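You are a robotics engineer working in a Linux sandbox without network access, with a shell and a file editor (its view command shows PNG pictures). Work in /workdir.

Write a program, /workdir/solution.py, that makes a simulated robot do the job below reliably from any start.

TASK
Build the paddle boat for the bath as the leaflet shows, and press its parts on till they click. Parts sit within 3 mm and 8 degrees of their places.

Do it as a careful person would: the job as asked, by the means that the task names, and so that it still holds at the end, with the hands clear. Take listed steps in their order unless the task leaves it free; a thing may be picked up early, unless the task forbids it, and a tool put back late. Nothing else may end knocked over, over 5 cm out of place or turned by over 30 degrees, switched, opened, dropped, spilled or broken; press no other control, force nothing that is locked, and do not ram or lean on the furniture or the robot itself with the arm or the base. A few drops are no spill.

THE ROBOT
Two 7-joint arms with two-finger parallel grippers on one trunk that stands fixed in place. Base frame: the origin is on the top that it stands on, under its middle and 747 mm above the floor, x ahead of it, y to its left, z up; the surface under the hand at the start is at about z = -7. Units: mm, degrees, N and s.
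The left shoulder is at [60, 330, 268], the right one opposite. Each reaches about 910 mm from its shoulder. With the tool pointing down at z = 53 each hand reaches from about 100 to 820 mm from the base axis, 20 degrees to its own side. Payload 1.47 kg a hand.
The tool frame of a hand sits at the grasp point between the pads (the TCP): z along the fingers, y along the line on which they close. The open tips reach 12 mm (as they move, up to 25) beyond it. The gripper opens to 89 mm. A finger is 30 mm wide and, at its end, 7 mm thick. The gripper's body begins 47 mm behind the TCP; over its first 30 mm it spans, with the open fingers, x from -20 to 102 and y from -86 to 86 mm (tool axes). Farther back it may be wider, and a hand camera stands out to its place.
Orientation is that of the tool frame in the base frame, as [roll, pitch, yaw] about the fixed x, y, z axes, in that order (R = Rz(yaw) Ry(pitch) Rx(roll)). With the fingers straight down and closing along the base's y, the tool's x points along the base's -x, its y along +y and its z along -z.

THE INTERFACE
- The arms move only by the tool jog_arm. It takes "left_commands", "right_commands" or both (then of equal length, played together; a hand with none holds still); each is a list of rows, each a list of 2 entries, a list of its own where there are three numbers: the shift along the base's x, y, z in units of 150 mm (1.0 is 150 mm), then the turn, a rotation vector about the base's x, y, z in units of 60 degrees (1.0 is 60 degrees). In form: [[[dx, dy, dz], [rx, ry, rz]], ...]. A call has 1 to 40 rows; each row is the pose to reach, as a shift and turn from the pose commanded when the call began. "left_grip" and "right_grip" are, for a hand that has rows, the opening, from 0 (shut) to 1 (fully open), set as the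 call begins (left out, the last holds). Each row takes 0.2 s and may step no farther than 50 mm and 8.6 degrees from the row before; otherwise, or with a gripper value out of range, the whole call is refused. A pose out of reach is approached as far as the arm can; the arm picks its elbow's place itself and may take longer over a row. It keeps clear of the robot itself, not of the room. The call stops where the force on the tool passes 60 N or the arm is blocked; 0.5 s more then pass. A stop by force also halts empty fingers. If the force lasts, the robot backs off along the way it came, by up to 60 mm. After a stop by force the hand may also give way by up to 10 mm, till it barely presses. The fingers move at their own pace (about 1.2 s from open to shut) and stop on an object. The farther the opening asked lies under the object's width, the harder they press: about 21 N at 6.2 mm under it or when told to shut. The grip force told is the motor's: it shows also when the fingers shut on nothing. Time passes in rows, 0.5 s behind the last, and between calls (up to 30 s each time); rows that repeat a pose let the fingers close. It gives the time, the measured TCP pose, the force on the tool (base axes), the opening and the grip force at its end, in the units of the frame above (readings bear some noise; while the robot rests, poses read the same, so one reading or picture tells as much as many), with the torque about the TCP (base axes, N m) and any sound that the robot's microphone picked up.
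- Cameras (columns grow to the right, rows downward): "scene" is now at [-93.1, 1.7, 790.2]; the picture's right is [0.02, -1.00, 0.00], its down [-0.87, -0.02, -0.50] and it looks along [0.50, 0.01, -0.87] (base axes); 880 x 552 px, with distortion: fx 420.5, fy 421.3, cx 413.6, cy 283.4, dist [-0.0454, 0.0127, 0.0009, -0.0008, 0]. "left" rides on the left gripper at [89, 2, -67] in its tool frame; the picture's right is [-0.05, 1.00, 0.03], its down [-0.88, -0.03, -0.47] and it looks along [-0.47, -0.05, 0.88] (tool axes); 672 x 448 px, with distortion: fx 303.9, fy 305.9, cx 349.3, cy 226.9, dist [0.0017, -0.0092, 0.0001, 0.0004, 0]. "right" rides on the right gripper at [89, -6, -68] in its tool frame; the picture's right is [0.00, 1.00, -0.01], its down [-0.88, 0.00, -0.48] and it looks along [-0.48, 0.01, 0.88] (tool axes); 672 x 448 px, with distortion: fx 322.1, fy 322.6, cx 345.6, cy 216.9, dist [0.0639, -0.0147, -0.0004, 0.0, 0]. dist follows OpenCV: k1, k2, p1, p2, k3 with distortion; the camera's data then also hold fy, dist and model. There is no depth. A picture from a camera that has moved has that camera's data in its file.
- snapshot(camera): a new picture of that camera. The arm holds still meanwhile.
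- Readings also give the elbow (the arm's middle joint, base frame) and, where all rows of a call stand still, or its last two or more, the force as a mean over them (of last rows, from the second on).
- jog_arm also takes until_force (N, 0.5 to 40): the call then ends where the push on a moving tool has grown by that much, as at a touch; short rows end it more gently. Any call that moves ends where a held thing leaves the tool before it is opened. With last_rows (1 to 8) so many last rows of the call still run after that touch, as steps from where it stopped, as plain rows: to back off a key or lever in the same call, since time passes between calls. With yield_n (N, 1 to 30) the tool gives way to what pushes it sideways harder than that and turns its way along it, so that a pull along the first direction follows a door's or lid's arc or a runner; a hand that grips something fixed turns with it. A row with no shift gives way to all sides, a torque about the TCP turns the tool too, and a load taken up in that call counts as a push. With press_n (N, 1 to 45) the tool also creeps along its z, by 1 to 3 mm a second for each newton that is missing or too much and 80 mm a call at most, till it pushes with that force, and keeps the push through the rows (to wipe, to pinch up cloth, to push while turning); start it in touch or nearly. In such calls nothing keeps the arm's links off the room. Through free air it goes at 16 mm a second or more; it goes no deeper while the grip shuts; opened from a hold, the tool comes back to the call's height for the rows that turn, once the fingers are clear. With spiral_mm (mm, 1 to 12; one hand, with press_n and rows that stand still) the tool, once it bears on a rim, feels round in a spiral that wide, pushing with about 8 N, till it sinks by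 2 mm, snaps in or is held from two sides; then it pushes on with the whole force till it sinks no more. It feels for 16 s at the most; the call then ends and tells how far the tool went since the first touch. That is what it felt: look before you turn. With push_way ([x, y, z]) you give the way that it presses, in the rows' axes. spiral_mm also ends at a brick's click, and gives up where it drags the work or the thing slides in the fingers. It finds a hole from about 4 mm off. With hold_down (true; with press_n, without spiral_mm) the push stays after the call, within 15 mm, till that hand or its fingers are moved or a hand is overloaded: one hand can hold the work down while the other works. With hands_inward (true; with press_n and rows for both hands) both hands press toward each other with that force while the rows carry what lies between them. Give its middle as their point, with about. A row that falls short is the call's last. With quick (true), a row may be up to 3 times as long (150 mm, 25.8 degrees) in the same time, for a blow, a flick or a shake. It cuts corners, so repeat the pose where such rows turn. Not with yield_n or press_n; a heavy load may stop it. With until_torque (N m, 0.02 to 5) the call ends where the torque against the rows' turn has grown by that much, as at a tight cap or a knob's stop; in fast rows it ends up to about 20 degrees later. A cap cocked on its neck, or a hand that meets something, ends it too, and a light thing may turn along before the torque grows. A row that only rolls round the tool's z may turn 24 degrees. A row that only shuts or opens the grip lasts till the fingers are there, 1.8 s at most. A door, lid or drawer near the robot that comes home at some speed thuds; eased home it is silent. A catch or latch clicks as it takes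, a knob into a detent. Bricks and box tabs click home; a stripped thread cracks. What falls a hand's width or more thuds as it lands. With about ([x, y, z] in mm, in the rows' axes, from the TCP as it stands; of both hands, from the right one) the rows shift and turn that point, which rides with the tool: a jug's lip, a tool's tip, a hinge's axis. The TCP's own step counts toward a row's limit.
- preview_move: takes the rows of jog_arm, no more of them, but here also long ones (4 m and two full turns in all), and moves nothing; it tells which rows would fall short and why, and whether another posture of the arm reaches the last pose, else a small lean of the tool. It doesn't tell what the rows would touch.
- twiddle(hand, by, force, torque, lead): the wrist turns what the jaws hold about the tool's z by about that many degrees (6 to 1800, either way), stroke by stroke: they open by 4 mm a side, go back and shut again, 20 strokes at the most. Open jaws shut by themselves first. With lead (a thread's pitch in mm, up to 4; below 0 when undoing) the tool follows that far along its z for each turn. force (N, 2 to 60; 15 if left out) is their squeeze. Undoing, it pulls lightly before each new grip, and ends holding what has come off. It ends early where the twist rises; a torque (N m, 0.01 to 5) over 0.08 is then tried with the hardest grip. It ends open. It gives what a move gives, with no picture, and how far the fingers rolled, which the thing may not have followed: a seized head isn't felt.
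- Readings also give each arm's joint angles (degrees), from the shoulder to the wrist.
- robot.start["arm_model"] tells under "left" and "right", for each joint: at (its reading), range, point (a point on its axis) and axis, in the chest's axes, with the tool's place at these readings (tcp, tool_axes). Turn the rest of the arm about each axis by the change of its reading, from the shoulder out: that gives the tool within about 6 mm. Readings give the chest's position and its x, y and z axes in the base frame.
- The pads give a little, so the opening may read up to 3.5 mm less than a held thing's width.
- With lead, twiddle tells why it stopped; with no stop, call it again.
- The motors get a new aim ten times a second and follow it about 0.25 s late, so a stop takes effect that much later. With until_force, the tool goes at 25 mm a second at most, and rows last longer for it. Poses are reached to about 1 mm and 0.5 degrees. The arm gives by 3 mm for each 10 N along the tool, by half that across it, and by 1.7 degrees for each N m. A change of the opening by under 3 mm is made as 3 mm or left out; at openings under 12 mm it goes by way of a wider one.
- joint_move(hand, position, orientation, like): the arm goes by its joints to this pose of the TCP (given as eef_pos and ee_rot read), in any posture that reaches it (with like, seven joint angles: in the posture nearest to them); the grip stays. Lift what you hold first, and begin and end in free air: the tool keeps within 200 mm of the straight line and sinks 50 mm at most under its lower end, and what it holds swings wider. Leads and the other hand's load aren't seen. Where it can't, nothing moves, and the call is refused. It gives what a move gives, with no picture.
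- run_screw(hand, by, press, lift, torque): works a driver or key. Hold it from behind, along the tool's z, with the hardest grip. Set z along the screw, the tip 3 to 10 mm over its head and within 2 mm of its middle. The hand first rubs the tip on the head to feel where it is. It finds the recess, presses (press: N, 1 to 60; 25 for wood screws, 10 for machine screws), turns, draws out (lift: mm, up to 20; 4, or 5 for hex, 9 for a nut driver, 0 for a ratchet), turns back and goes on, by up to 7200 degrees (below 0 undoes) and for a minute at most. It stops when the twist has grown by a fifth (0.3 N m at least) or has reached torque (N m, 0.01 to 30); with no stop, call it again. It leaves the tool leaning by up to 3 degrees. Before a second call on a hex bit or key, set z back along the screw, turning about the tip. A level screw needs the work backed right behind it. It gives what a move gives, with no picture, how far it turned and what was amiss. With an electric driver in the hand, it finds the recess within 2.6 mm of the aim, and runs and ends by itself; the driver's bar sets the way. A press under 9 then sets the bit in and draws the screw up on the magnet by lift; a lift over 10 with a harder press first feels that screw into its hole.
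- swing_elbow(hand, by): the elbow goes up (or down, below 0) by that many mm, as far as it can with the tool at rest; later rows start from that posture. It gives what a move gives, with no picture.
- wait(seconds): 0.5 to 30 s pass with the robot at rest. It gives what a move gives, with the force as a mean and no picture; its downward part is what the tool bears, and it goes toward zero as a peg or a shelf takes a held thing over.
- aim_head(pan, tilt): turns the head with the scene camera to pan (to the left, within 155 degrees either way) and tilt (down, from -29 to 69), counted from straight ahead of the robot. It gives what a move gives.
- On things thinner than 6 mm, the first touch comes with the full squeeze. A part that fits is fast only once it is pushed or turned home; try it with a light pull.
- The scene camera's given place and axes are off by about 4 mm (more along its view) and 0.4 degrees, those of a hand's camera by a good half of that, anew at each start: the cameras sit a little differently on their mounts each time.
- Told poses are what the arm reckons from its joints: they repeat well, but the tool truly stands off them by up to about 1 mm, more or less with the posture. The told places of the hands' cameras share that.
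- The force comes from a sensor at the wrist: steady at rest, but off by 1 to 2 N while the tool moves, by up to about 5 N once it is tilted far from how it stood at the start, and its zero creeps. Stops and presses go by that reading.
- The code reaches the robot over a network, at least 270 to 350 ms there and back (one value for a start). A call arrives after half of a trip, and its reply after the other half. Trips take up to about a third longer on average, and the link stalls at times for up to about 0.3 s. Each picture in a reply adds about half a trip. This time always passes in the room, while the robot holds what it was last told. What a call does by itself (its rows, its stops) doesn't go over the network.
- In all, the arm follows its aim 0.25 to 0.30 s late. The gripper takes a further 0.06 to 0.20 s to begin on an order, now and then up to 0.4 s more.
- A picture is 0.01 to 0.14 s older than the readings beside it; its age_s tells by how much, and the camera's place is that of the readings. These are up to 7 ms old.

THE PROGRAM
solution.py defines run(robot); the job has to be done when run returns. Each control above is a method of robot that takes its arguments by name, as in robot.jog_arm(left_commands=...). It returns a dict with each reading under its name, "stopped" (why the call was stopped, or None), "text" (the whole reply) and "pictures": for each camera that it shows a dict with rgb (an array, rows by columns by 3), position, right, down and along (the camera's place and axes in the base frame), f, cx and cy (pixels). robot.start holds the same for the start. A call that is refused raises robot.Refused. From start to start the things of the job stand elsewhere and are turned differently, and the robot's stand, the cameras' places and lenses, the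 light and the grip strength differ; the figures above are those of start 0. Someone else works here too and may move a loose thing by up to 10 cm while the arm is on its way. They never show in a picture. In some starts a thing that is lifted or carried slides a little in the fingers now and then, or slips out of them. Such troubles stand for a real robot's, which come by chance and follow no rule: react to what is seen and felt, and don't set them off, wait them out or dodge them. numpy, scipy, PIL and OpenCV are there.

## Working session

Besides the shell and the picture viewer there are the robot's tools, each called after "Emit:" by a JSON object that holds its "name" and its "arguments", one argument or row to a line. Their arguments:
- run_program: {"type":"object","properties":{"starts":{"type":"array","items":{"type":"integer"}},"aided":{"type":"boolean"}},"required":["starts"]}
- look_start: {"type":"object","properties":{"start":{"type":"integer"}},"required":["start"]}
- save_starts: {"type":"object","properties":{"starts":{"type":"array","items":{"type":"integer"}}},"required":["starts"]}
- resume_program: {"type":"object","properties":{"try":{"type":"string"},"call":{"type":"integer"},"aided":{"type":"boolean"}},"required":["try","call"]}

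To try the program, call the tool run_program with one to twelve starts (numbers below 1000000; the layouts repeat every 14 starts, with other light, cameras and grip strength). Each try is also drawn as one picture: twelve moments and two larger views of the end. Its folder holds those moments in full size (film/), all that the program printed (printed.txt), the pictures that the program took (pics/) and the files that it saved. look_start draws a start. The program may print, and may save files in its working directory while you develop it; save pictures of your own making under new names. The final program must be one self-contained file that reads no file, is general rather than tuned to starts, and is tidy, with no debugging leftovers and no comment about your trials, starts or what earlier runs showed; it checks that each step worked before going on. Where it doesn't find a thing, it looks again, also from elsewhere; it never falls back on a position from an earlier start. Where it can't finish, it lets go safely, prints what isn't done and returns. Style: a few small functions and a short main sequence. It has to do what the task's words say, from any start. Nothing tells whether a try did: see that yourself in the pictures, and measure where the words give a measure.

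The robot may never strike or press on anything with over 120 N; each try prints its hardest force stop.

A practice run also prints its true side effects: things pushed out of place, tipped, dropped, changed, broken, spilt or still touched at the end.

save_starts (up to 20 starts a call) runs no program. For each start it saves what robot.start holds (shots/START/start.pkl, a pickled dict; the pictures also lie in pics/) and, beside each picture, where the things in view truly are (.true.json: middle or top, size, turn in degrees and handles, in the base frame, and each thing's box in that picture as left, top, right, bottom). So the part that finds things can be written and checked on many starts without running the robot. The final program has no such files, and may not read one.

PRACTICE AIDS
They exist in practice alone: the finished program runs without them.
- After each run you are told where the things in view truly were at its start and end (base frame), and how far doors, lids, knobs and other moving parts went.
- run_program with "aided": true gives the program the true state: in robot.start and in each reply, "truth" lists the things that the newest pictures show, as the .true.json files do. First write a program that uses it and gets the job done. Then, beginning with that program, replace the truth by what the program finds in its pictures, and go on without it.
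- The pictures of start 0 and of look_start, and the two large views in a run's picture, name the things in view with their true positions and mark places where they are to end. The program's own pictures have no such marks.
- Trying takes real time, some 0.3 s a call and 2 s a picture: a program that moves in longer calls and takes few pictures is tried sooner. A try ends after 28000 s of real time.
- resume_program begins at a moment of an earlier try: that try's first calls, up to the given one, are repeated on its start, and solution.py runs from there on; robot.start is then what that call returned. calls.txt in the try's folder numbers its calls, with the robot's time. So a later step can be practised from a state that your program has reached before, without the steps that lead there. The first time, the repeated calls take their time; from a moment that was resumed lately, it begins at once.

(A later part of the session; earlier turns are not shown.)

View /workdir/runs/039_start101/film.png

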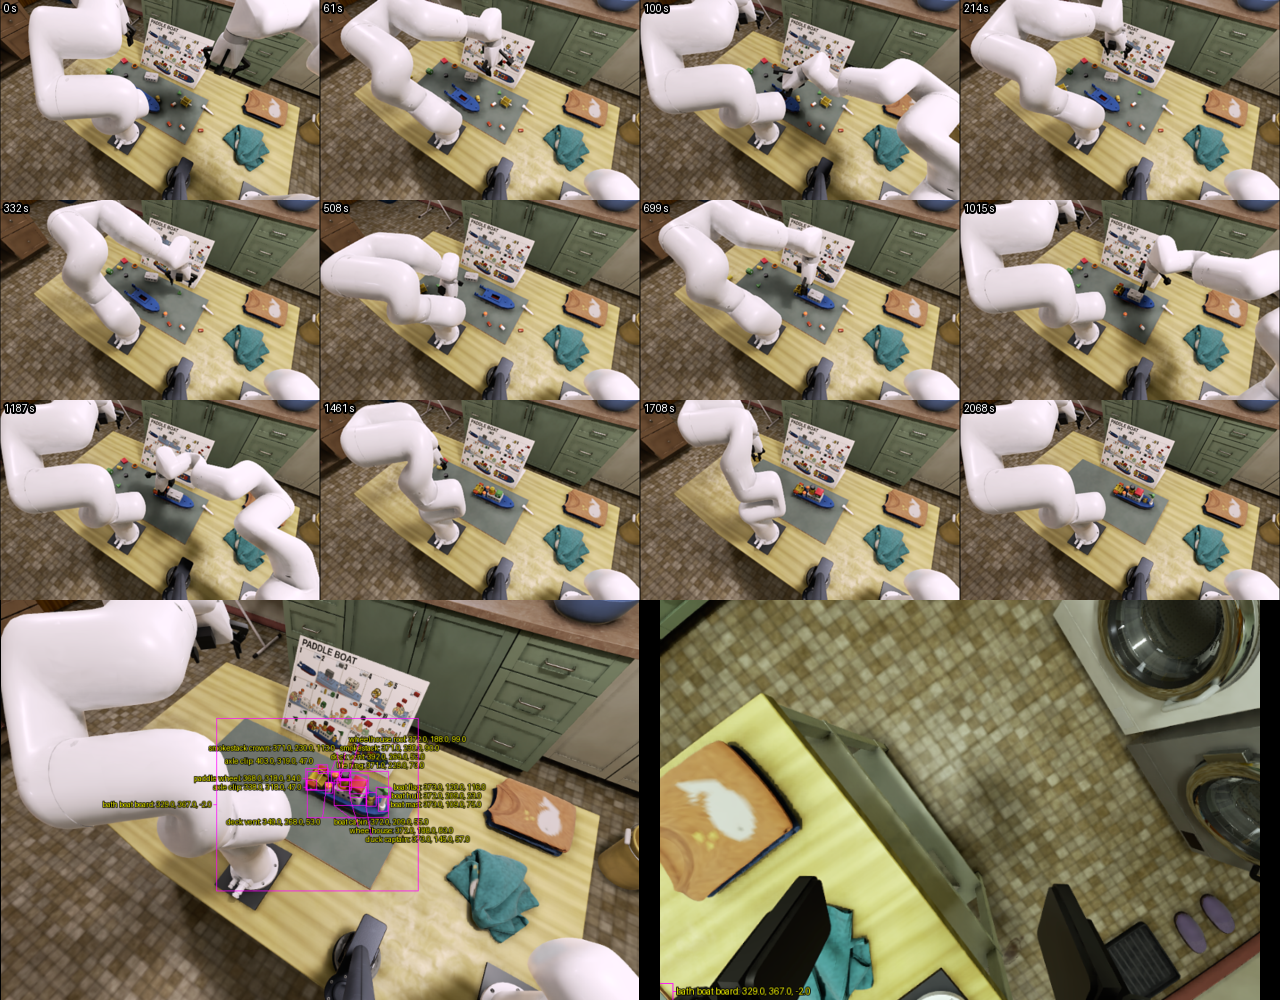

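Emit:
{"name": "run_program", "arguments": {
  "starts": [106,108,110,154,51,65,107,113,117,120,122,124]
}}

```text
start 106: the program ran to its end; ended at 1969 s after 968 calls; force stops 0; side effects: none; picture: runs/040_start106/film.png
truly, at the start (base frame, mm): boat hull middle [550.0, -261.0, 25.0], turned 81.0 degrees; ballast block middle [394.0, -205.0, 17.0], turned -175.0 degrees; paddle wheel middle [725.0, -170.0, 30.0], turned 108.0 degrees; life ring middle [281.0, -99.0, 7.0], turned 35.0 degrees; boat cabin middle [423.0, -137.0, 22.0], turned -7.0 degrees; axle clip middle [722.0, -283.0, 8.0], turned -7.0 degrees; axle clip middle [869.0, -296.0, 8.0], turned -115.0 degrees; deck vent middle [767.0, -68.0, 11.0], turned 71.0 degrees; deck vent middle [705.0, -64.0, 11.0], turned -95.0 degrees; wheelhouse middle [352.0, 87.0, 17.0], turned 109.0 degrees; smokestack middle [283.0, 15.0, 13.0], turned -45.0 degrees; wheelhouse roof middle [508.0, -42.0, 8.0], turned 178.0 degrees; smokestack crown middle [527.0, 46.0, 8.0], turned -21.0 degrees; duck captain middle [647.0, -86.0, 13.0], turned 50.0 degrees; boat mast middle [843.0, -175.0, 9.0], turned -150.0 degrees; boat flag middle [653.0, -22.0, 9.0], turned -23.0 degrees
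truly, at the end (base frame, mm): boat hull middle [407.0, -123.0, 25.0], turned 77.0 degrees; paddle wheel middle [379.0, -240.0, 37.0], turned -103.0 degrees; life ring middle [402.0, -145.0, 80.0], turned -119.0 degrees; boat cabin middle [407.0, -123.0, 60.0], turned 76.0 degrees; axle clip middle [414.0, -248.0, 51.0], turned -104.0 degrees; axle clip middle [344.0, -232.0, 51.0], turned 77.0 degrees; deck vent middle [369.0, -181.0, 57.0], turned 43.0 degrees; deck vent middle [415.0, -192.0, 57.0], turned 90.0 degrees; wheelhouse middle [413.0, -100.0, 90.0], turned 77.0 degrees; smokestack middle [402.0, -145.0, 98.0], turned -24.0 degrees; wheelhouse roof middle [413.0, -100.0, 109.0], turned 77.0 degrees; smokestack crown middle [402.0, -145.0, 124.0], turned -23.0 degrees; duck captain middle [423.0, -54.0, 62.0], turned 77.0 degrees; boat mast middle [433.0, -16.0, 82.0], turned -147.0 degrees; boat flag middle [430.0, -27.0, 127.0], turned 77.0 degrees

start 108: the program ran to its end; ended at 1936 s after 1010 calls; force stops 2, the hardest at 61 N; side effects: none; picture: runs/040_start108/film.png
truly, at the start (base frame, mm): boat hull middle [262.0, 379.0, 27.0], turned 43.0 degrees; ballast block middle [232.0, 552.0, 13.0], turned -124.0 degrees; paddle wheel middle [210.0, 176.0, 28.0], turned 87.0 degrees; life ring middle [506.0, 573.0, 10.0], turned 81.0 degrees; boat cabin middle [471.0, 429.0, 24.0], turned -89.0 degrees; axle clip middle [514.0, 73.0, 12.0], turned -131.0 degrees; axle clip middle [227.0, 86.0, 12.0], turned -128.0 degrees; deck vent middle [364.0, 1.0, 12.0], turned -70.0 degrees; deck vent middle [424.0, -27.0, 8.0], turned -102.0 degrees; wheelhouse middle [199.0, 653.0, 13.0], turned 2.0 degrees; smokestack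 middle [537.0, 677.0, 9.0], turned 48.0 degrees; wheelhouse roof middle [298.0, 606.0, 11.0], turned -143.0 degrees; smokestack crown middle [531.0, 456.0, 12.0], turned -16.0 degrees; duck captain middle [347.0, 168.0, 16.0], turned -166.0 degrees; boat mast middle [397.0, 112.0, 12.0], turned 28.0 degrees; boat flag middle [414.0, 181.0, 12.0], turned 6.0 degrees
truly, at the end (base frame, mm): boat hull middle [330.0, 248.0, 27.0], turned 60.0 degrees; paddle wheel middle [275.0, 151.0, 38.0], turned 60.0 degrees; life ring middle [319.0, 230.0, 78.0], turned 2.0 degrees; boat cabin middle [330.0, 248.0, 60.0], turned 60.0 degrees; axle clip middle [304.0, 135.0, 51.0], turned 61.0 degrees; axle clip middle [246.0, 168.0, 51.0], turned 61.0 degrees; deck vent middle [281.0, 206.0, 57.0], turned 43.0 degrees; deck vent middle [319.0, 185.0, 57.0], turned 37.0 degrees; wheelhouse middle [340.0, 267.0, 88.0], turned -120.0 degrees; smokestack middle [319.0, 230.0, 95.0], turned 1.0 degrees; wheelhouse roof middle [340.0, 267.0, 105.0], turned 60.0 degrees; smokestack crown middle [319.0, 230.0, 119.0], turned -33.0 degrees; duck captain middle [362.0, 305.0, 62.0], turned 61.0 degrees; boat mast middle [380.0, 337.0, 80.0], turned 135.0 degrees; boat flag middle [375.0, 327.0, 121.0], turned 61.0 degrees; bath boat board middle [411.0, 327.0, 1.0], turned -99.0 degrees

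start 110: the program ran to its end; ended at 1877 s after 966 calls; force stops 0; side effects: none; picture: runs/040_start110/film.png
truly, at the start (base frame, mm): boat hull middle [509.0, 50.0, 28.0], turned 25.0 degrees; ballast block middle [342.0, -157.0, 13.0], turned -35.0 degrees; paddle wheel middle [716.0, 37.0, 32.0], turned 131.0 degrees; life ring middle [434.0, -72.0, 10.0], turned 40.0 degrees; boat cabin middle [406.0, 159.0, 25.0], turned -14.0 degrees; axle clip middle [699.0, 182.0, 12.0], turned -116.0 degrees; axle clip middle [798.0, 254.0, 12.0], turned 153.0 degrees; deck vent middle [913.0, 172.0, 8.0], turned -105.0 degrees; deck vent middle [658.0, 254.0, 15.0], turned -177.0 degrees; wheelhouse middle [313.0, -231.0, 14.0], turned -175.0 degrees; smokestack middle [145.0, -64.0, 10.0], turned 165.0 degrees; wheelhouse roof middle [168.0, 94.0, 11.0], turned 46.0 degrees; smokestack crown middle [271.0, 140.0, 12.0], turned 89.0 degrees; duck captain middle [744.0, 288.0, 16.0], turned 120.0 degrees; boat mast middle [784.0, 83.0, 12.0], turned 109.0 degrees; boat flag middle [459.0, 208.0, 12.0], turned 124.0 degrees
truly, at the end (base frame, mm): boat hull middle [562.0, 51.0, 28.0], turned 90.0 degrees; paddle wheel middle [563.0, -64.0, 39.0], turned 91.0 degrees; life ring middle [563.0, 30.0, 80.0], turned 73.0 degrees; boat cabin middle [562.0, 51.0, 62.0], turned 90.0 degrees; axle clip middle [529.0, -64.0, 53.0], turned -90.0 degrees; axle clip middle [598.0, -64.0, 53.0], turned -89.0 degrees; deck vent middle [585.0, -11.0, 59.0], turned 3.0 degrees; deck vent middle [540.0, -12.0, 59.0], turned -163.0 degrees; wheelhouse middle [562.0, 74.0, 91.0], turned 90.0 degrees; smokestack middle [562.0, 30.0, 98.0], turned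 -172.0 degrees; wheelhouse roof middle [562.0, 74.0, 108.0], turned 91.0 degrees; smokestack crown middle [562.0, 30.0, 123.0], turned 75.0 degrees; duck captain middle [562.0, 120.0, 64.0], turned 91.0 degrees; boat mast middle [562.0, 158.0, 82.0], turned -91.0 degrees; boat flag middle [562.0, 147.0, 126.0], turned 90.0 degrees; boat leaflet middle [435.0, 381.0, 139.0], turned 16.0 degrees

start 154: the simulator could not run this start; take another

start 51: the simulator could not run this start; take another

start 65: the simulator could not run this start; take another

start 107: the simulator could not run this start; take another

start 113: the program ran to its end; ended at 1686 s after 838 calls; force stops 0; side effects: none; picture: runs/040_start113/film.png
truly, at the start (base frame, mm): boat hull middle [283.0, 321.0, 31.0], turned -153.0 degrees; ballast block middle [239.0, 519.0, 16.0], turned -85.0 degrees; paddle wheel middle [506.0, 96.0, 35.0], turned 64.0 degrees; life ring middle [476.0, 353.0, 12.0], turned 19.0 degrees; boat cabin middle [499.0, 465.0, 27.0], turned -165.0 degrees; axle clip middle [396.0, 168.0, 14.0], turned -100.0 degrees; axle clip middle [353.0, 55.0, 14.0], turned -97.0 degrees; deck vent middle [358.0, 141.0, 17.0], turned 47.0 degrees; deck vent middle [144.0, 73.0, 10.0], turned 137.0 degrees; wheelhouse middle [597.0, 617.0, 20.0], turned 170.0 degrees; smokestack middle [373.0, 608.0, 19.0], turned -139.0 degrees; wheelhouse roof middle [259.0, 593.0, 7.0], turned -14.0 degrees; smokestack crown middle [341.0, 462.0, 14.0], turned -66.0 degrees; duck captain middle [430.0, 27.0, 19.0], turned -94.0 degrees; boat mast middle [528.0, 182.0, 15.0], turned -149.0 degrees; boat flag middle [440.0,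 -55.0, 14.0], turned 104.0 degrees
truly, at the end (base frame, mm): boat hull middle [289.0, 68.0, 31.0], turned 90.0 degrees; paddle wheel middle [290.0, -51.0, 42.0], turned 90.0 degrees; life ring middle [289.0, 46.0, 85.0], turned -136.0 degrees; boat cabin middle [289.0, 68.0, 66.0], turned 90.0 degrees; axle clip middle [253.0, -51.0, 57.0], turned 90.0 degrees; axle clip middle [325.0, -51.0, 57.0], turned -90.0 degrees; deck vent middle [266.0, 3.0, 63.0], turned -24.0 degrees; deck vent middle [312.0, 3.0, 63.0], turned -8.0 degrees; wheelhouse middle [289.0, 91.0, 96.0], turned 90.0 degrees; smokestack middle [289.0, 46.0, 104.0], turned -137.0 degrees; wheelhouse roof middle [289.0, 91.0, 114.0], turned -90.0 degrees; smokestack crown middle [289.0, 46.0, 129.0], turned 99.0 degrees; duck captain middle [289.0, 138.0, 68.0], turned 91.0 degrees; boat mast middle [289.0, 178.0, 87.0], turned -123.0 degrees; boat flag middle [289.0, 166.0, 132.0], turned 90.0 degrees; folded pajama top middle [532.0, -363.0, 30.0], turned -12.0 degrees

start 117: the program ran to its end; ended at 3217 s after 1521 calls; force stops 0; side effects: none; picture: runs/040_start117/film.png
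truly, at the start (base frame, mm): boat hull middle [263.0, 388.0, 28.0], turned 75.0 degrees; ballast block middle [505.0, 452.0, 21.0], turned -43.0 degrees; paddle wheel middle [253.0, 157.0, 33.0], turned -1.0 degrees; life ring middle [158.0, 560.0, 4.0], turned -171.0 degrees; boat cabin middle [419.0, 440.0, 25.0], turned -82.0 degrees; axle clip middle [366.0, 30.0, 12.0], turned 38.0 degrees; axle clip middle [183.0, 70.0, 12.0], turned 101.0 degrees; deck vent middle [90.0, 192.0, 9.0], turned 169.0 degrees; deck vent middle [403.0, 312.0, 15.0], turned -60.0 degrees; wheelhouse middle [233.0, 771.0, 14.0], turned -64.0 degrees; smokestack middle [407.0, 662.0, 17.0], turned -50.0 degrees; wheelhouse roof middle [476.0, 602.0, 12.0], turned 150.0 degrees; smokestack crown middle [268.0, 572.0, 12.0], turned 55.0 degrees; duck captain middle [434.0, 135.0, 17.0], turned 33.0 degrees; boat mast middle [331.0, 170.0, 13.0], turned 44.0 degrees; boat flag middle [196.0, 367.0, 13.0], turned -110.0 degrees
truly, at the end (base frame, mm): boat hull middle [375.0, 110.0, 28.0], turned 76.0 degrees; paddle wheel middle [349.0, -2.0, 40.0], turned 76.0 degrees; life ring middle [370.0, 90.0, 81.0], turned 109.0 degrees; boat cabin middle [375.0, 110.0, 62.0], turned 76.0 degrees; axle clip middle [314.0, 7.0, 54.0], turned -104.0 degrees; axle clip middle [381.0, -10.0, 54.0], turned 75.0 degrees; deck vent middle [382.0, 44.0, 59.0], turned 116.0 degrees; deck vent middle [338.0, 55.0, 59.0], turned -99.0 degrees; wheelhouse middle [381.0, 132.0, 91.0], turned 75.0 degrees; smokestack middle [370.0, 90.0, 99.0], turned 0.0 degrees; wheelhouse roof middle [381.0, 132.0, 109.0], turned 76.0 degrees; smokestack crown middle [370.0, 90.0, 124.0], turned 11.0 degrees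; duck captain middle [392.0, 176.0, 65.0], turned 77.0 degrees; boat mast middle [401.0, 213.0, 83.0], turned -146.0 degrees; boat flag middle [442.0, 424.0, 24.0], turned 87.0 degrees; bath boat board middle [358.0, 350.0, 1.0], turned -94.0 degrees
Stopped: the fingers don't hold the part. Not fitted: flag

start 120: the program ran to its end; ended at 1956 s after 956 calls; force stops 0; side effects: none; picture: runs/040_start120/film.png
truly, at the start (base frame, mm): boat hull middle [550.0, -261.0, 25.0], turned 81.0 degrees; ballast block middle [394.0, -205.0, 17.0], turned -175.0 degrees; paddle wheel middle [725.0, -170.0, 30.0], turned 108.0 degrees; life ring middle [281.0, -99.0, 7.0], turned 35.0 degrees; boat cabin middle [423.0, -137.0, 22.0], turned -7.0 degrees; axle clip middle [722.0, -283.0, 8.0], turned -7.0 degrees; axle clip middle [869.0, -296.0, 8.0], turned -115.0 degrees; deck vent middle [767.0, -70.0, 11.0], turned 71.0 degrees; deck vent middle [706.0, -62.0, 11.0], turned -151.0 degrees; wheelhouse middle [352.0, 87.0, 17.0], turned 109.0 degrees; smokestack middle [283.0, 15.0, 13.0], turned -45.0 degrees; wheelhouse roof middle [508.0, -42.0, 8.0], turned 178.0 degrees; smokestack crown middle [527.0, 46.0, 8.0], turned -21.0 degrees; duck captain middle [647.0, -86.0, 13.0], turned 50.0 degrees; boat mast middle [843.0, -175.0, 9.0], turned -150.0 degrees; boat flag middle [653.0, -22.0, 9.0], turned -23.0 degrees
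truly, at the end (base frame, mm): boat hull middle [409.0, -127.0, 25.0], turned 75.0 degrees; paddle wheel middle [378.0, -243.0, 37.0], turned -105.0 degrees; life ring middle [404.0, -148.0, 80.0], turned 29.0 degrees; boat cabin middle [409.0, -127.0, 60.0], turned 75.0 degrees; axle clip middle [413.0, -252.0, 51.0], turned -105.0 degrees; axle clip middle [344.0, -234.0, 51.0], turned 75.0 degrees; deck vent middle [415.0, -196.0, 57.0], turned 70.0 degrees; deck vent middle [370.0, -184.0, 57.0], turned 29.0 degrees; wheelhouse middle [416.0, -104.0, 90.0], turned 75.0 degrees; smokestack middle [404.0, -149.0, 98.0], turned -42.0 degrees; wheelhouse roof middle [416.0, -104.0, 109.0], turned 75.0 degrees; smokestack crown middle [404.0, -149.0, 124.0], turned -135.0 degrees; duck captain middle [428.0, -59.0, 62.0], turned 75.0 degrees; boat mast middle [438.0, -21.0, 82.0], turned -148.0 degrees; boat flag middle [435.0, -32.0, 127.0], turned 74.0 degrees

start 122: the program ran to its end; ended at 2778 s after 1415 calls; force stops 2, the hardest at 61 N; side effects: none; picture: runs/040_start122/film.png
truly, at the start (base frame, mm): boat hull middle [262.0, 379.0, 27.0], turned 43.0 degrees; ballast block middle [232.0, 552.0, 13.0], turned -124.0 degrees; paddle wheel middle [210.0, 176.0, 28.0], turned 87.0 degrees; life ring middle [506.0, 573.0, 10.0], turned 81.0 degrees; boat cabin middle [471.0, 429.0, 24.0], turned -89.0 degrees; axle clip middle [514.0, 73.0, 12.0], turned -131.0 degrees; axle clip middle [227.0, 86.0, 12.0], turned -128.0 degrees; deck vent middle [365.0, 1.0, 12.0], turned -60.0 degrees; deck vent middle [437.0, -61.0, 8.0], turned 117.0 degrees; wheelhouse middle [199.0, 653.0, 13.0], turned 2.0 degrees; smokestack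 middle [537.0, 677.0, 9.0], turned 48.0 degrees; wheelhouse roof middle [298.0, 606.0, 11.0], turned -143.0 degrees; smokestack crown middle [531.0, 456.0, 12.0], turned -16.0 degrees; duck captain middle [347.0, 168.0, 16.0], turned -166.0 degrees; boat mast middle [397.0, 112.0, 12.0], turned 28.0 degrees; boat flag middle [414.0, 181.0, 12.0], turned 6.0 degrees
truly, at the end (base frame, mm): boat hull middle [331.0, 258.0, 27.0], turned 55.0 degrees; paddle wheel middle [266.0, 168.0, 38.0], turned 55.0 degrees; life ring middle [318.0, 241.0, 78.0], turned 96.0 degrees; boat cabin middle [331.0, 258.0, 60.0], turned 55.0 degrees; axle clip middle [295.0, 148.0, 51.0], turned 55.0 degrees; axle clip middle [240.0, 186.0, 51.0], turned 55.0 degrees; deck vent middle [278.0, 221.0, 57.0], turned 81.0 degrees; deck vent middle [314.0, 196.0, 57.0], turned 3.0 degrees; wheelhouse middle [343.0, 276.0, 88.0], turned 55.0 degrees; smokestack middle [319.0, 241.0, 95.0], turned 111.0 degrees; wheelhouse roof middle [343.0, 276.0, 105.0], turned -125.0 degrees; smokestack crown middle [319.0, 241.0, 119.0], turned -127.0 degrees; duck captain middle [368.0, 312.0, 62.0], turned 55.0 degrees; boat mast middle [389.0, 342.0, 80.0], turned 54.0 degrees; boat flag middle [383.0, 333.0, 121.0], turned 56.0 degrees; bath boat board middle [412.0, 328.0, 1.0], turned -99.0 degrees

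start 124: the program ran to its end; ended at 1988 s after 959 calls; force stops 0; side effects: none; picture: runs/040_start124/film.png
truly, at the start (base frame, mm): boat hull middle [509.0, 50.0, 28.0], turned 25.0 degrees; ballast block middle [342.0, -157.0, 13.0], turned -35.0 degrees; paddle wheel middle [716.0, 36.0, 32.0], turned 131.0 degrees; life ring middle [434.0, -72.0, 10.0], turned 40.0 degrees; boat cabin middle [406.0, 158.0, 25.0], turned -14.0 degrees; axle clip middle [699.0, 182.0, 12.0], turned -116.0 degrees; axle clip middle [798.0, 254.0, 12.0], turned 153.0 degrees; deck vent middle [916.0, 164.0, 8.0], turned -142.0 degrees; deck vent middle [659.0, 254.0, 15.0], turned -177.0 degrees; wheelhouse middle [313.0, -231.0, 14.0], turned -175.0 degrees; smokestack middle [73.0, -38.0, 10.0], turned 162.0 degrees; wheelhouse roof middle [168.0, 94.0, 11.0], turned 46.0 degrees; smokestack crown middle [271.0, 139.0, 12.0], turned 89.0 degrees; duck captain middle [744.0, 288.0, 16.0], turned 120.0 degrees; boat mast middle [784.0, 83.0, 12.0], turned 109.0 degrees; boat flag middle [460.0, 208.0, 12.0], turned 124.0 degrees
truly, at the end (base frame, mm): boat hull middle [547.0, 51.0, 28.0], turned 90.0 degrees; paddle wheel middle [548.0, -65.0, 39.0], turned 90.0 degrees; life ring middle [546.0, 30.0, 80.0], turned 149.0 degrees; boat cabin middle [547.0, 51.0, 62.0], turned 90.0 degrees; axle clip middle [512.0, -65.0, 53.0], turned -90.0 degrees; axle clip middle [581.0, -65.0, 53.0], turned -91.0 degrees; deck vent middle [569.0, -12.0, 59.0], turned -164.0 degrees; deck vent middle [524.0, -12.0, 59.0], turned -159.0 degrees; wheelhouse middle [547.0, 74.0, 91.0], turned 89.0 degrees; smokestack middle [546.0, 29.0, 98.0],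 turned 107.0 degrees; wheelhouse roof middle [547.0, 74.0, 108.0], turned 90.0 degrees; smokestack crown middle [546.0, 29.0, 123.0], turned 161.0 degrees; duck captain middle [547.0, 119.0, 64.0], turned 90.0 degrees; boat mast middle [547.0, 157.0, 82.0], turned 150.0 degrees; boat flag middle [547.0, 146.0, 126.0], turned 89.0 degrees; boat leaflet middle [435.0, 381.0, 139.0], turned 16.0 degrees
```

```bash
cd /workdir && cat runs/040_start117/printed.txt; ls runs/040_start117/pics | wc -l; ls runs/040_start117/pics | tail -70 | grep png | tr '\n' ' '; echo; tail -5 runs/040_start117/calls.txt | cut -c1-300; for s in 108 122; do grep -n -i "stop" runs/040_start$s/calls.txt | cut -c1-250 | head -5; done
```

```text
Stopped: the fingers don't hold the part. Not fitted: flag
710
871_left.png 876_left.png 885_left.png 899_left.png 901_left.png 903_left.png 911_left.png 919_left.png 921_left.png 924_left.png 934_left.png 942_left.png 944_left.png 946_left.png 948_left.png 951_left.png 954_left.png 957_left.png 959_left.png 961_left.png 963_left.png 965_left.png 967_left.png 971_right.png 973_right.png 975_right.png 978_right.png 980_right.png 983_right.png 988_left.png 990_left.png 992_left.png 995_left.png 997_left.png 999_left.png 
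1516 3210.8 s jog_arm
1517 3211.9 s jog_arm
1518 3213.3 s jog_arm
1519 3215.2 s jog_arm
1520 3217.1 s joint_move
```

View /workdir/runs/040_start117/film.png

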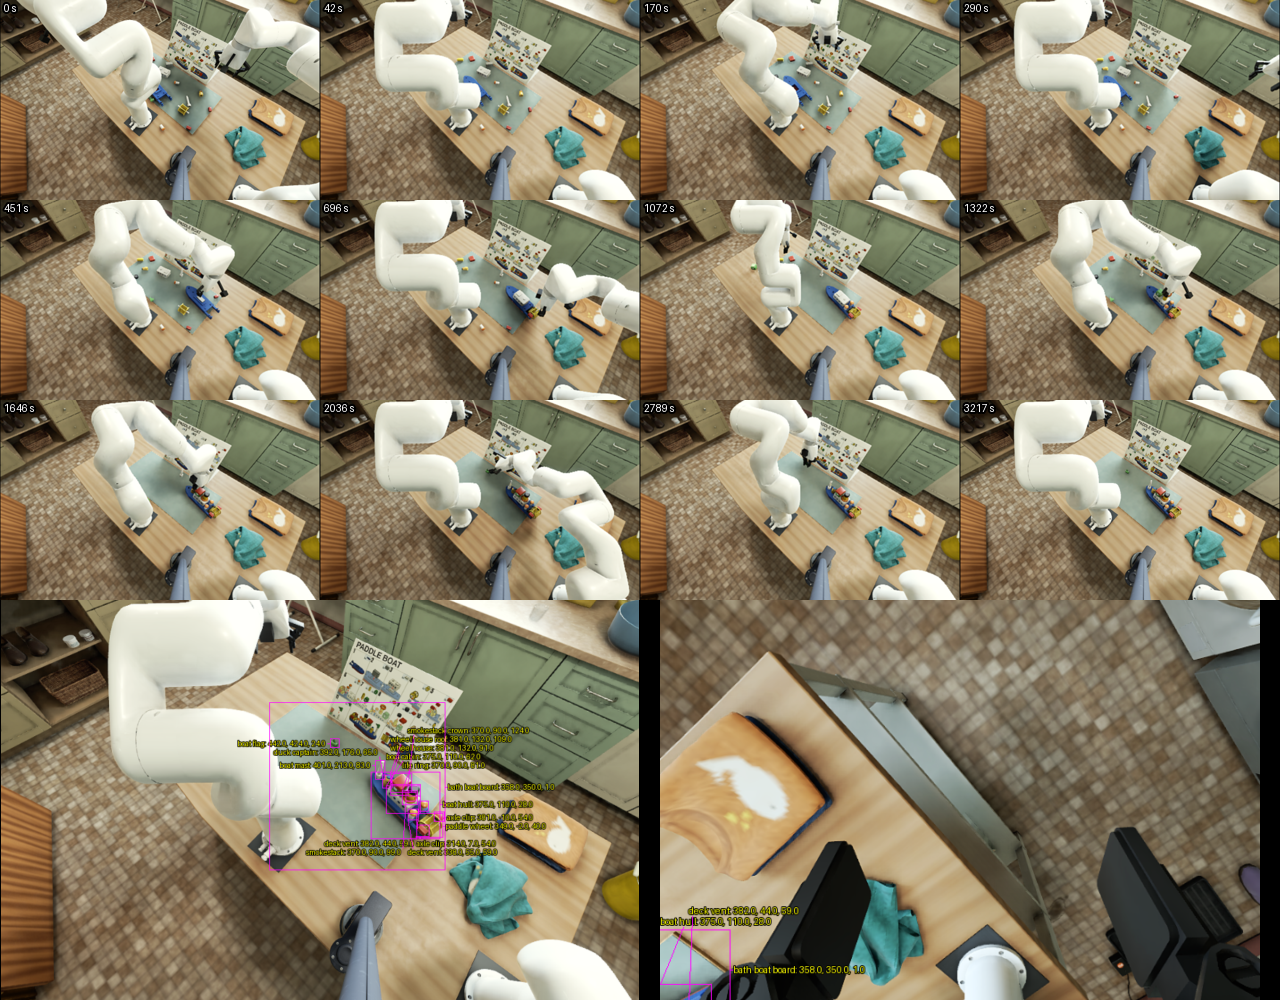

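```bash
cd /workdir && ls runs/040_start117/pics | grep png | sort -n | awk -F_ '$1>800' | tr '\n' ' '; echo; sed -n '800,1521p' runs/040_start117/calls.txt | awk '{printf "%s:%s:%s ", $1,$2,$4} END {print ""}' | cut -c1-9000; ls dev | head -150; wc -l src/*
```

```text
804_left.png 806_left.png 809_left.png 811_left.png 814_left.png 816_left.png 825_left.png 827_left.png 832_left.png 841_left.png 856_left.png 858_left.png 861_left.png 869_left.png 871_left.png 876_left.png 885_left.png 899_left.png 901_left.png 903_left.png 911_left.png 919_left.png 921_left.png 924_left.png 934_left.png 942_left.png 944_left.png 946_left.png 948_left.png 951_left.png 954_left.png 957_left.png 959_left.png 961_left.png 963_left.png 965_left.png 967_left.png 971_right.png 973_right.png 975_right.png 978_right.png 980_right.png 983_right.png 988_left.png 990_left.png 992_left.png 995_left.png 997_left.png 999_left.png 1001_left.png 1003_left.png 1005_left.png 1007_left.png 1009_left.png 1011_left.png 1013_left.png 1015_left.png 1019_right.png 1021_right.png 1023_right.png 1025_right.png 1028_right.png 1031_right.png 1036_left.png 1038_left.png 1040_left.png 1043_left.png 1045_left.png 1054_left.png 1078_left.png 1082_left.png 1084_left.png 1086_left.png 1088_left.png 1090_left.png 1092_left.png 1094_left.png 1096_left.png 1098_left.png 1100_left.png 1102_left.png 1104_left.png 1106_left.png 1108_left.png 1110_left.png 1112_left.png 1116_right.png 1118_right.png 1120_right.png 1123_right.png 1125_right.png 1127_right.png 1133_left.png 1135_left.png 1137_left.png 1140_left.png 1142_left.png 1151_left.png 1164_left.png 1167_left.png 1169_left.png 1172_left.png 1175_left.png 1177_left.png 1180_left.png 1182_left.png 1192_left.png 1205_left.png 1208_left.png 1210_left.png 1213_left.png 1216_left.png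 1218_left.png 1221_left.png 1223_left.png 1232_left.png 1245_left.png 1248_left.png 1250_left.png 1253_left.png 1257_left.png 1259_left.png 1262_left.png 1264_left.png 1273_left.png 1297_left.png 1300_left.png 1302_left.png 1305_left.png 1308_left.png 1310_left.png 1313_left.png 1315_left.png 1317_left.png 1321_left.png 1323_left.png 1325_left.png 1327_left.png 1329_left.png 1331_left.png 1333_left.png 1335_left.png 1339_right.png 1341_right.png 1343_right.png 1346_right.png 1348_right.png 1350_right.png 1355_left.png 1357_left.png 1359_left.png 1362_left.png 1364_left.png 1373_left.png 1398_left.png 1401_left.png 1403_left.png 1406_left.png 1409_left.png 1411_left.png 1414_left.png 1416_left.png 1418_left.png 1421_left.png 1423_left.png 1425_left.png 1427_left.png 1429_left.png 1431_left.png 1433_left.png 1435_left.png 1439_right.png 1441_right.png 1443_right.png 1446_right.png 1448_right.png 1450_right.png 1456_left.png 1458_left.png 1460_left.png 1463_left.png 1465_left.png 1474_left.png 1487_left.png 1490_left.png 1492_left.png 1495_left.png 1498_left.png 1500_left.png 1503_left.png 1505_left.png 1514_left.png 1527_left.png 1530_left.png 1532_left.png 1536_left.png 1539_left.png 1541_left.png 1544_left.png 1546_left.png 1548_left.png 1550_left.png 1552_left.png 1555_left.png 1557_left.png 1560_left.png 1562_left.png 1571_left.png 
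800:1678.8:snapshot 801:1681.1:jog_arm 802:1685.1:jog_arm 803:1686.2:jog_arm 804:1687.9:jog_arm 805:1689.0:jog_arm 806:1690.7:jog_arm 807:1693.0:joint_move 808:1693.3:snapshot 809:1697.9:jog_arm 810:1698.3:snapshot 811:1700.1:jog_arm 812:1702.2:jog_arm 813:1703.4:jog_arm 814:1706.3:jog_arm 815:1706.7:snapshot 816:1708.4:jog_arm 817:1709.6:jog_arm 818:1710.6:jog_arm 819:1711.7:jog_arm 820:1713.2:jog_arm 821:1714.2:jog_arm 822:1715.8:jog_arm 823:1717.8:jog_arm 824:1718.2:snapshot 825:1721.2:jog_arm 826:1722.5:joint_move 827:1726.7:jog_arm 828:1728.4:jog_arm 829:1729.5:jog_arm 830:1730.6:jog_arm 831:1731.7:jog_arm 832:1732.8:jog_arm 833:1734.3:jog_arm 834:1736.7:jog_arm 835:1740.6:joint_move 836:1744.1:joint_move 837:1744.5:snapshot 838:1749.4:joint_move 839:1749.8:snapshot 840:1758.9:joint_move 841:1759.3:snapshot 842:1761.4:jog_arm 843:1765.2:jog_arm 844:1768.1:jog_arm 845:1769.8:jog_arm 846:1771.1:jog_arm 847:1772.7:jog_arm 848:1775.0:joint_move 849:1775.3:snapshot 850:1779.7:jog_arm 851:1780.8:jog_arm 852:1782.3:jog_arm 853:1783.4:jog_arm 854:1784.9:jog_arm 855:1786.8:jog_arm 856:1791.1:joint_move 857:1791.4:snapshot 858:1795.9:joint_move 859:1796.3:snapshot 860:1803.5:joint_move 861:1806.2:joint_move 862:1806.6:snapshot 863:1808.7:jog_arm 864:1812.6:jog_arm 865:1813.7:jog_arm 866:1815.4:jog_arm 867:1816.5:jog_arm 868:1818.2:jog_arm 869:1822.4:joint_move 870:1826.6:joint_move 871:1827.1:snapshot 872:1831.4:jog_arm 873:1832.6:jog_arm 874:1834.2:jog_arm 875:1835.3:jog_arm 876:1836.8:jog_arm 877:1838.6:jog_arm 878:1840.3:joint_move 879:1840.7:snapshot 880:1843.1:joint_move 881:1843.4:snapshot 882:1846.2:joint_move 883:1846.6:snapshot 884:1851.5:joint_move 885:1852.0:snapshot 886:1864.2:joint_move 887:1865.8:joint_move 888:1866.2:snapshot 889:1868.1:joint_move 890:1869.5:joint_move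 891:1869.9:snapshot 892:1872.5:joint_move 893:1873.9:joint_move 894:1874.2:snapshot 895:1877.5:joint_move 896:1877.8:snapshot 897:1880.9:joint_move 898:1881.3:snapshot 899:1884.2:joint_move 900:1884.7:snapshot 901:1887.8:joint_move 902:1888.3:snapshot 903:1890.5:joint_move 904:1890.9:snapshot 905:1894.4:joint_move 906:1896.6:joint_move 907:1898.8:joint_move 908:1899.2:snapshot 909:1901.6:joint_move 910:1902.0:snapshot 911:1905.8:joint_move 912:1906.2:snapshot 913:1908.6:joint_move 914:1910.8:joint_move 915:1911.2:snapshot 916:1913.5:joint_move 917:1913.9:snapshot 918:1929.8:joint_move 919:1930.1:snapshot 920:1932.4:joint_move 921:1935.2:joint_move 922:1937.3:joint_move 923:1940.5:joint_move 924:1940.8:snapshot 925:1943.3:joint_move 926:1943.6:snapshot 927:1947.4:joint_move 928:1947.8:snapshot 929:1950.2:joint_move 930:1952.0:joint_move 931:1952.4:snapshot 932:1956.5:joint_move 933:1956.9:snapshot 934:1961.5:joint_move 935:1961.8:snapshot 936:1971.9:joint_move 937:1972.3:snapshot 938:1974.3:joint_move 939:1974.7:snapshot 940:1977.6:joint_move 941:1977.9:snapshot 942:1980.7:joint_move 943:1981.1:snapshot 944:1984.3:joint_move 945:1984.8:snapshot 946:1987.2:joint_move 947:1987.7:snapshot 948:1990.6:joint_move 949:1991.0:snapshot 950:1993.5:joint_move 951:1993.8:snapshot 952:1997.9:joint_move 953:2000.7:joint_move 954:2002.7:joint_move 955:2003.0:snapshot 956:2007.4:joint_move 957:2007.8:snapshot 958:2011.0:joint_move 959:2011.4:snapshot 960:2013.8:joint_move 961:2014.1:snapshot 962:2015.9:joint_move 963:2019.3:joint_move 964:2019.7:snapshot 965:2035.9:joint_move 966:2036.3:snapshot 967:2038.6:joint_move 968:2040.6:joint_move 969:2042.7:joint_move 970:2046.5:joint_move 971:2047.0:snapshot 972:2050.8:joint_move 973:2051.2:snapshot 974:2055.4:joint_move 975:2055.7:snapshot 976:2059.7:joint_move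 977:2063.2:joint_move 978:2063.6:snapshot 979:2070.1:joint_move 980:2070.4:snapshot 981:2072.5:jog_arm 982:2076.4:jog_arm 983:2077.4:jog_arm 984:2079.2:jog_arm 985:2080.4:jog_arm 986:2081.9:jog_arm 987:2084.6:joint_move 988:2087.0:joint_move 989:2087.4:snapshot 990:2090.7:joint_move 991:2093.5:joint_move 992:2096.7:jog_arm 993:2100.8:jog_arm 994:2102.5:jog_arm 995:2104.0:jog_arm 996:2105.2:jog_arm 997:2106.7:jog_arm 998:2108.8:jog_arm 999:2109.8:jog_arm 1000:2112.8:joint_move 1001:2114.9:joint_move 1002:2117.4:joint_move 1003:2120.1:joint_move 1004:2124.3:jog_arm 1005:2125.3:jog_arm 1006:2126.4:jog_arm 1007:2127.8:jog_arm 1008:2129.0:jog_arm 1009:2130.4:jog_arm 1010:2132.1:jog_arm 1011:2134.5:joint_move 1012:2136.5:joint_move 1013:2136.9:snapshot 1014:2140.4:joint_move 1015:2143.3:joint_move 1016:2143.7:snapshot 1017:2148.9:joint_move 1018:2149.3:snapshot 1019:2153.9:joint_move 1020:2154.3:snapshot 1021:2157.3:joint_move 1022:2157.7:snapshot 1023:2162.4:joint_move 1024:2162.8:snapshot 1025:2165.6:joint_move 1026:2166.0:snapshot 1027:2170.4:joint_move 1028:2170.8:snapshot 1029:2174.8:joint_move 1030:2175.2:snapshot 1031:2191.5:joint_move 1032:2191.9:snapshot 1033:2194.4:joint_move 1034:2194.8:snapshot 1035:2197.1:joint_move 1036:2197.5:snapshot 1037:2199.6:joint_move 1038:2199.9:snapshot 1039:2202.9:joint_move 1040:2203.3:snapshot 1041:2206.2:joint_move 1042:2206.5:snapshot 1043:2209.5:joint_move 1044:2209.9:snapshot 1045:2212.0:joint_move 1046:2212.3:snapshot 1047:2215.1:joint_move 1048:2218.0:joint_move 1049:2220.0:joint_move 1050:2220.4:snapshot 1051:2223.5:joint_move 1052:2223.8:snapshot 1053:2228.4:joint_move 1054:2228.8:snapshot 1055:2231.3:joint_move 1056:2233.6:joint_move 1057:2233.9:snapshot 1058:2236.0:joint_move 1059:2236.4:snapshot 1060:2252.8:joint_move 1061:2253.1:snapshot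 1062:2255.3:joint_move 1063:2258.1:joint_move 1064:2260.1:joint_move 1065:2263.1:joint_move 1066:2263.6:snapshot 1067:2265.8:joint_move 1068:2266.2:snapshot 1069:2270.0:joint_move 1070:2270.4:snapshot 1071:2272.8:joint_move 1072:2274.6:joint_move 1073:2274.9:snapshot 1074:2279.8:joint_move 1075:2280.2:snapshot 1076:2282.3:jog_arm 1077:2286.3:jog_arm 1078:2287.5:jog_arm 1079:2289.2:jog_arm 1080:2290.3:jog_arm 1081:2291.8:jog_arm 1082:2294.4:joint_move 1083:2296.7:joint_move 1084:2297.1:snapshot 1085:2298.4:jog_arm 1086:2300.9:joint_move 1087:2303.4:joint_move 1088:2307.2:jog_arm 1089:2308.3:jog_arm 1090:2309.9:jog_arm 1091:2311.4:jog_arm 1092:2312.5:jog_arm 1093:2313.9:jog_arm 1094:2315.8:jog_arm 1095:2318.3:joint_move 1096:2320.4:joint_move 1097:2320.8:snapshot 1098:2324.3:joint_move 1099:2327.1:joint_move 1100:2327.4:snapshot 1101:2332.1:joint_move 1102:2332.4:snapshot 1103:2335.9:joint_move 1104:2338.8:joint_move 1105:2339.2:snapshot 1106:2341.5:joint_move 1107:2343.5:joint_move 1108:2343.9:snapshot 1109:2347.8:joint_move 1110:2348.2:snapshot 1111:2352.3:joint_move 1112:2355.8:joint_move 1113:2356.2:snapshot 1114:2362.3:joint_move 1115:2362.7:snapshot 1116:2364.8:jog_arm 1117:2368.9:jog_arm 1118:2370.0:jog_arm 1119:2371.7:jog_arm 1120:2372.8:jog_arm 1121:2374.2:jog_arm 1122:2376.9:joint_move 1123:2379.2:joint_move 1124:2379.6:snapshot 1125:2380.9:jog_arm 1126:2383.4:joint_move 1127:2386.0:joint_move 1128:2389.9:jog_arm 1129:2391.0:jog_arm 1130:2392.0:jog_arm 1131:2393.5:jog_arm 1132:2394.6:jog_arm 1133:2396.3:jog_arm 1134:2398.2:jog_arm 1135:2400.7:joint_move 1136:2402.8:joint_move 1137:2403.1:snapshot 1138:2406.7:joint_move 1139:2409.5:joint_move 1140:2409.8:snapshot 1141:2414.2:joint_move 1142:2414.5:snapshot 1143:2417.9:joint_move 1144:2420.8:joint_move 1145:2421.2:snapshot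 1146:2423.6:joint_move 1147:2425.4:joint_move 1148:2425.8:snapshot 1149:2429.6:joint_move 1150:2430.1:snapshot 1151:2434.2:joint_move 1152:2437.7:joint_move 1153:2438.1:snapshot 1154:2444.2:joint_move 1155:2444.5:snapshot 1156:2446.6:jog_arm 1157:2450.5:jog_arm 1158:2451.6:jog_arm 1159:2453.3:jog_arm 1160:2454.4:jog_arm 1161:2455.9:jog_arm 1162:2458.6:joint_move 1163:2460.9:joint_move 1164:2461.2:snapshot 1165:2462.6:jog_arm 1166:2465.3:joint_move 1167:2467.8:joint_move 1168:2471.7:jog_arm 1169:2472.7:jog_arm 1170:2473.8:jog_arm 1171:2475.4:jog_arm 1172:2476.5:jog_arm 1173:2478.1:jog_arm 1174:2480.1:jog_arm 1175:2482.5:joint_move 1176:2484.6:joint_move 1177:2485.0:snapshot 1178:2488.6:joint_move 1179:2491.4:joint_move 1180:2491.8:snapshot 1181:2496.3:joint_move 1182:2496.7:snapshot 1183:2500.1:joint_move 1184:2503.0:joint_move 1185:2503.3:snapshot 1186:2505.8:joint_move 1187:2507.6:joint_move 1188:2508.0:snapshot 1189:2511.9:joint_move 1190:2512.2:snapshot 1191:2516.3:joint_move 1192:2519.7:joint_move 1193:2520.1:snapshot 1194:2526.2:joint_move 1195:2526.6:snapshot 1196:2528.7:jog_arm 1197:2532.5:jog_arm 1198:2533.7:jog_arm 1199:2535.3:jog_arm 1200:2536.4:jog_arm 1201:2537.9:jog_arm 1202:2540.5:joint_move 1203:2542.9:joint_move 1204:2543.3:snapshot 1205:2545.9:joint_move 1206:2548.7:joint_move 1207:2551.7:jog_arm 1208:2555.8:jog_arm 1209:2557.2:jog_arm 1210:2558.7:jog_arm 1211:2559.8:jog_arm 1212:2561.4:jog_arm 1213:2563.5:jog_arm 1214:2564.6:jog_arm 1215:2567.8:joint_move 1216:2570.7:joint_move 1217:2573.2:joint_move 1218:2575.9:joint_move 1219:2579.7:jog_arm 1220:2580.8:jog_arm 1221:2581.9:jog_arm 1222:2583.4:jog_arm 1223:2584.6:jog_arm 1224:2586.1:jog_arm 1225:2588.0:jog_arm 1226:2590.5:joint_move 1227:2592.5:j
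all.py
alltruth.pkl
base0.py
common.py
digest.py
e1.py
e2.py
e3.py
e4.py
ed.py
fake.py
final_039.py
measure.py
mem.py
pm.py
recorder.py
refusals.py
replay.py
show.py
solution_022.py
t1.py
t10.py
t100.py
t101.py
t102.py
t103.py
t104.py
t105.py
t11.py
t12.py
t13.py
t14.py
t15.py
t16.py
t17.py
t18.py
t19.py
t2.py
t20.py
t21.py
t22.py
t23.py
t24.py
t25.py
t26.py
t27.py
t28.py
t29.py
t3.py
t30.py
t31.py
t32.py
t33.py
t34.py
t35.py
t36.py
t37.py
t38.py
t39.py
t4.py
t40.py
t41.py
t42.py
t43.py
t44.py
t45.py
t46.py
t47.py
t48.py
t49.py
t5.py
t50.py
t51.py
t52.py
t53.py
t54.py
t55.py
t56.py
t57.py
t58.py
t59.py
t6.py
t60.py
t61.py
t62.py
t63.py
t64.py
t65.py
t66.py
t67.py
t68.py
t69.py
t7.py
t70.py
t71.py
t72.py
t73.py
t74.py
t75.py
t76.py
t77.py
t78.py
t79.py
t8.py
t80.py
t81.py
t82.py
t83.py
t84.py
t85.py
t86.py
t87.py
t88.py
t89.py
t9.py
t90.py
t91.py
t92.py
t92b.py
t93.py
t94.py
t95.py
t96.py
t97.py
t98.py
t99.py
tail_all.py
tail_h.py
tail_probe.py
tail_survey.py
tail_x.py
trace.py
    83 src/a_geometry.py
   101 src/b_shapes.py
   128 src/c_parts.py
   163 src/d_views.py
   161 src/e_finding.py
   138 src/f_arm.py
    97 src/g_hand.py
   184 src/h_bench.py
   119 src/i_moving.py
   223 src/j_survey.py
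   209 src/k_grasps.py
   402 src/l_skills.py
  2008 total
```

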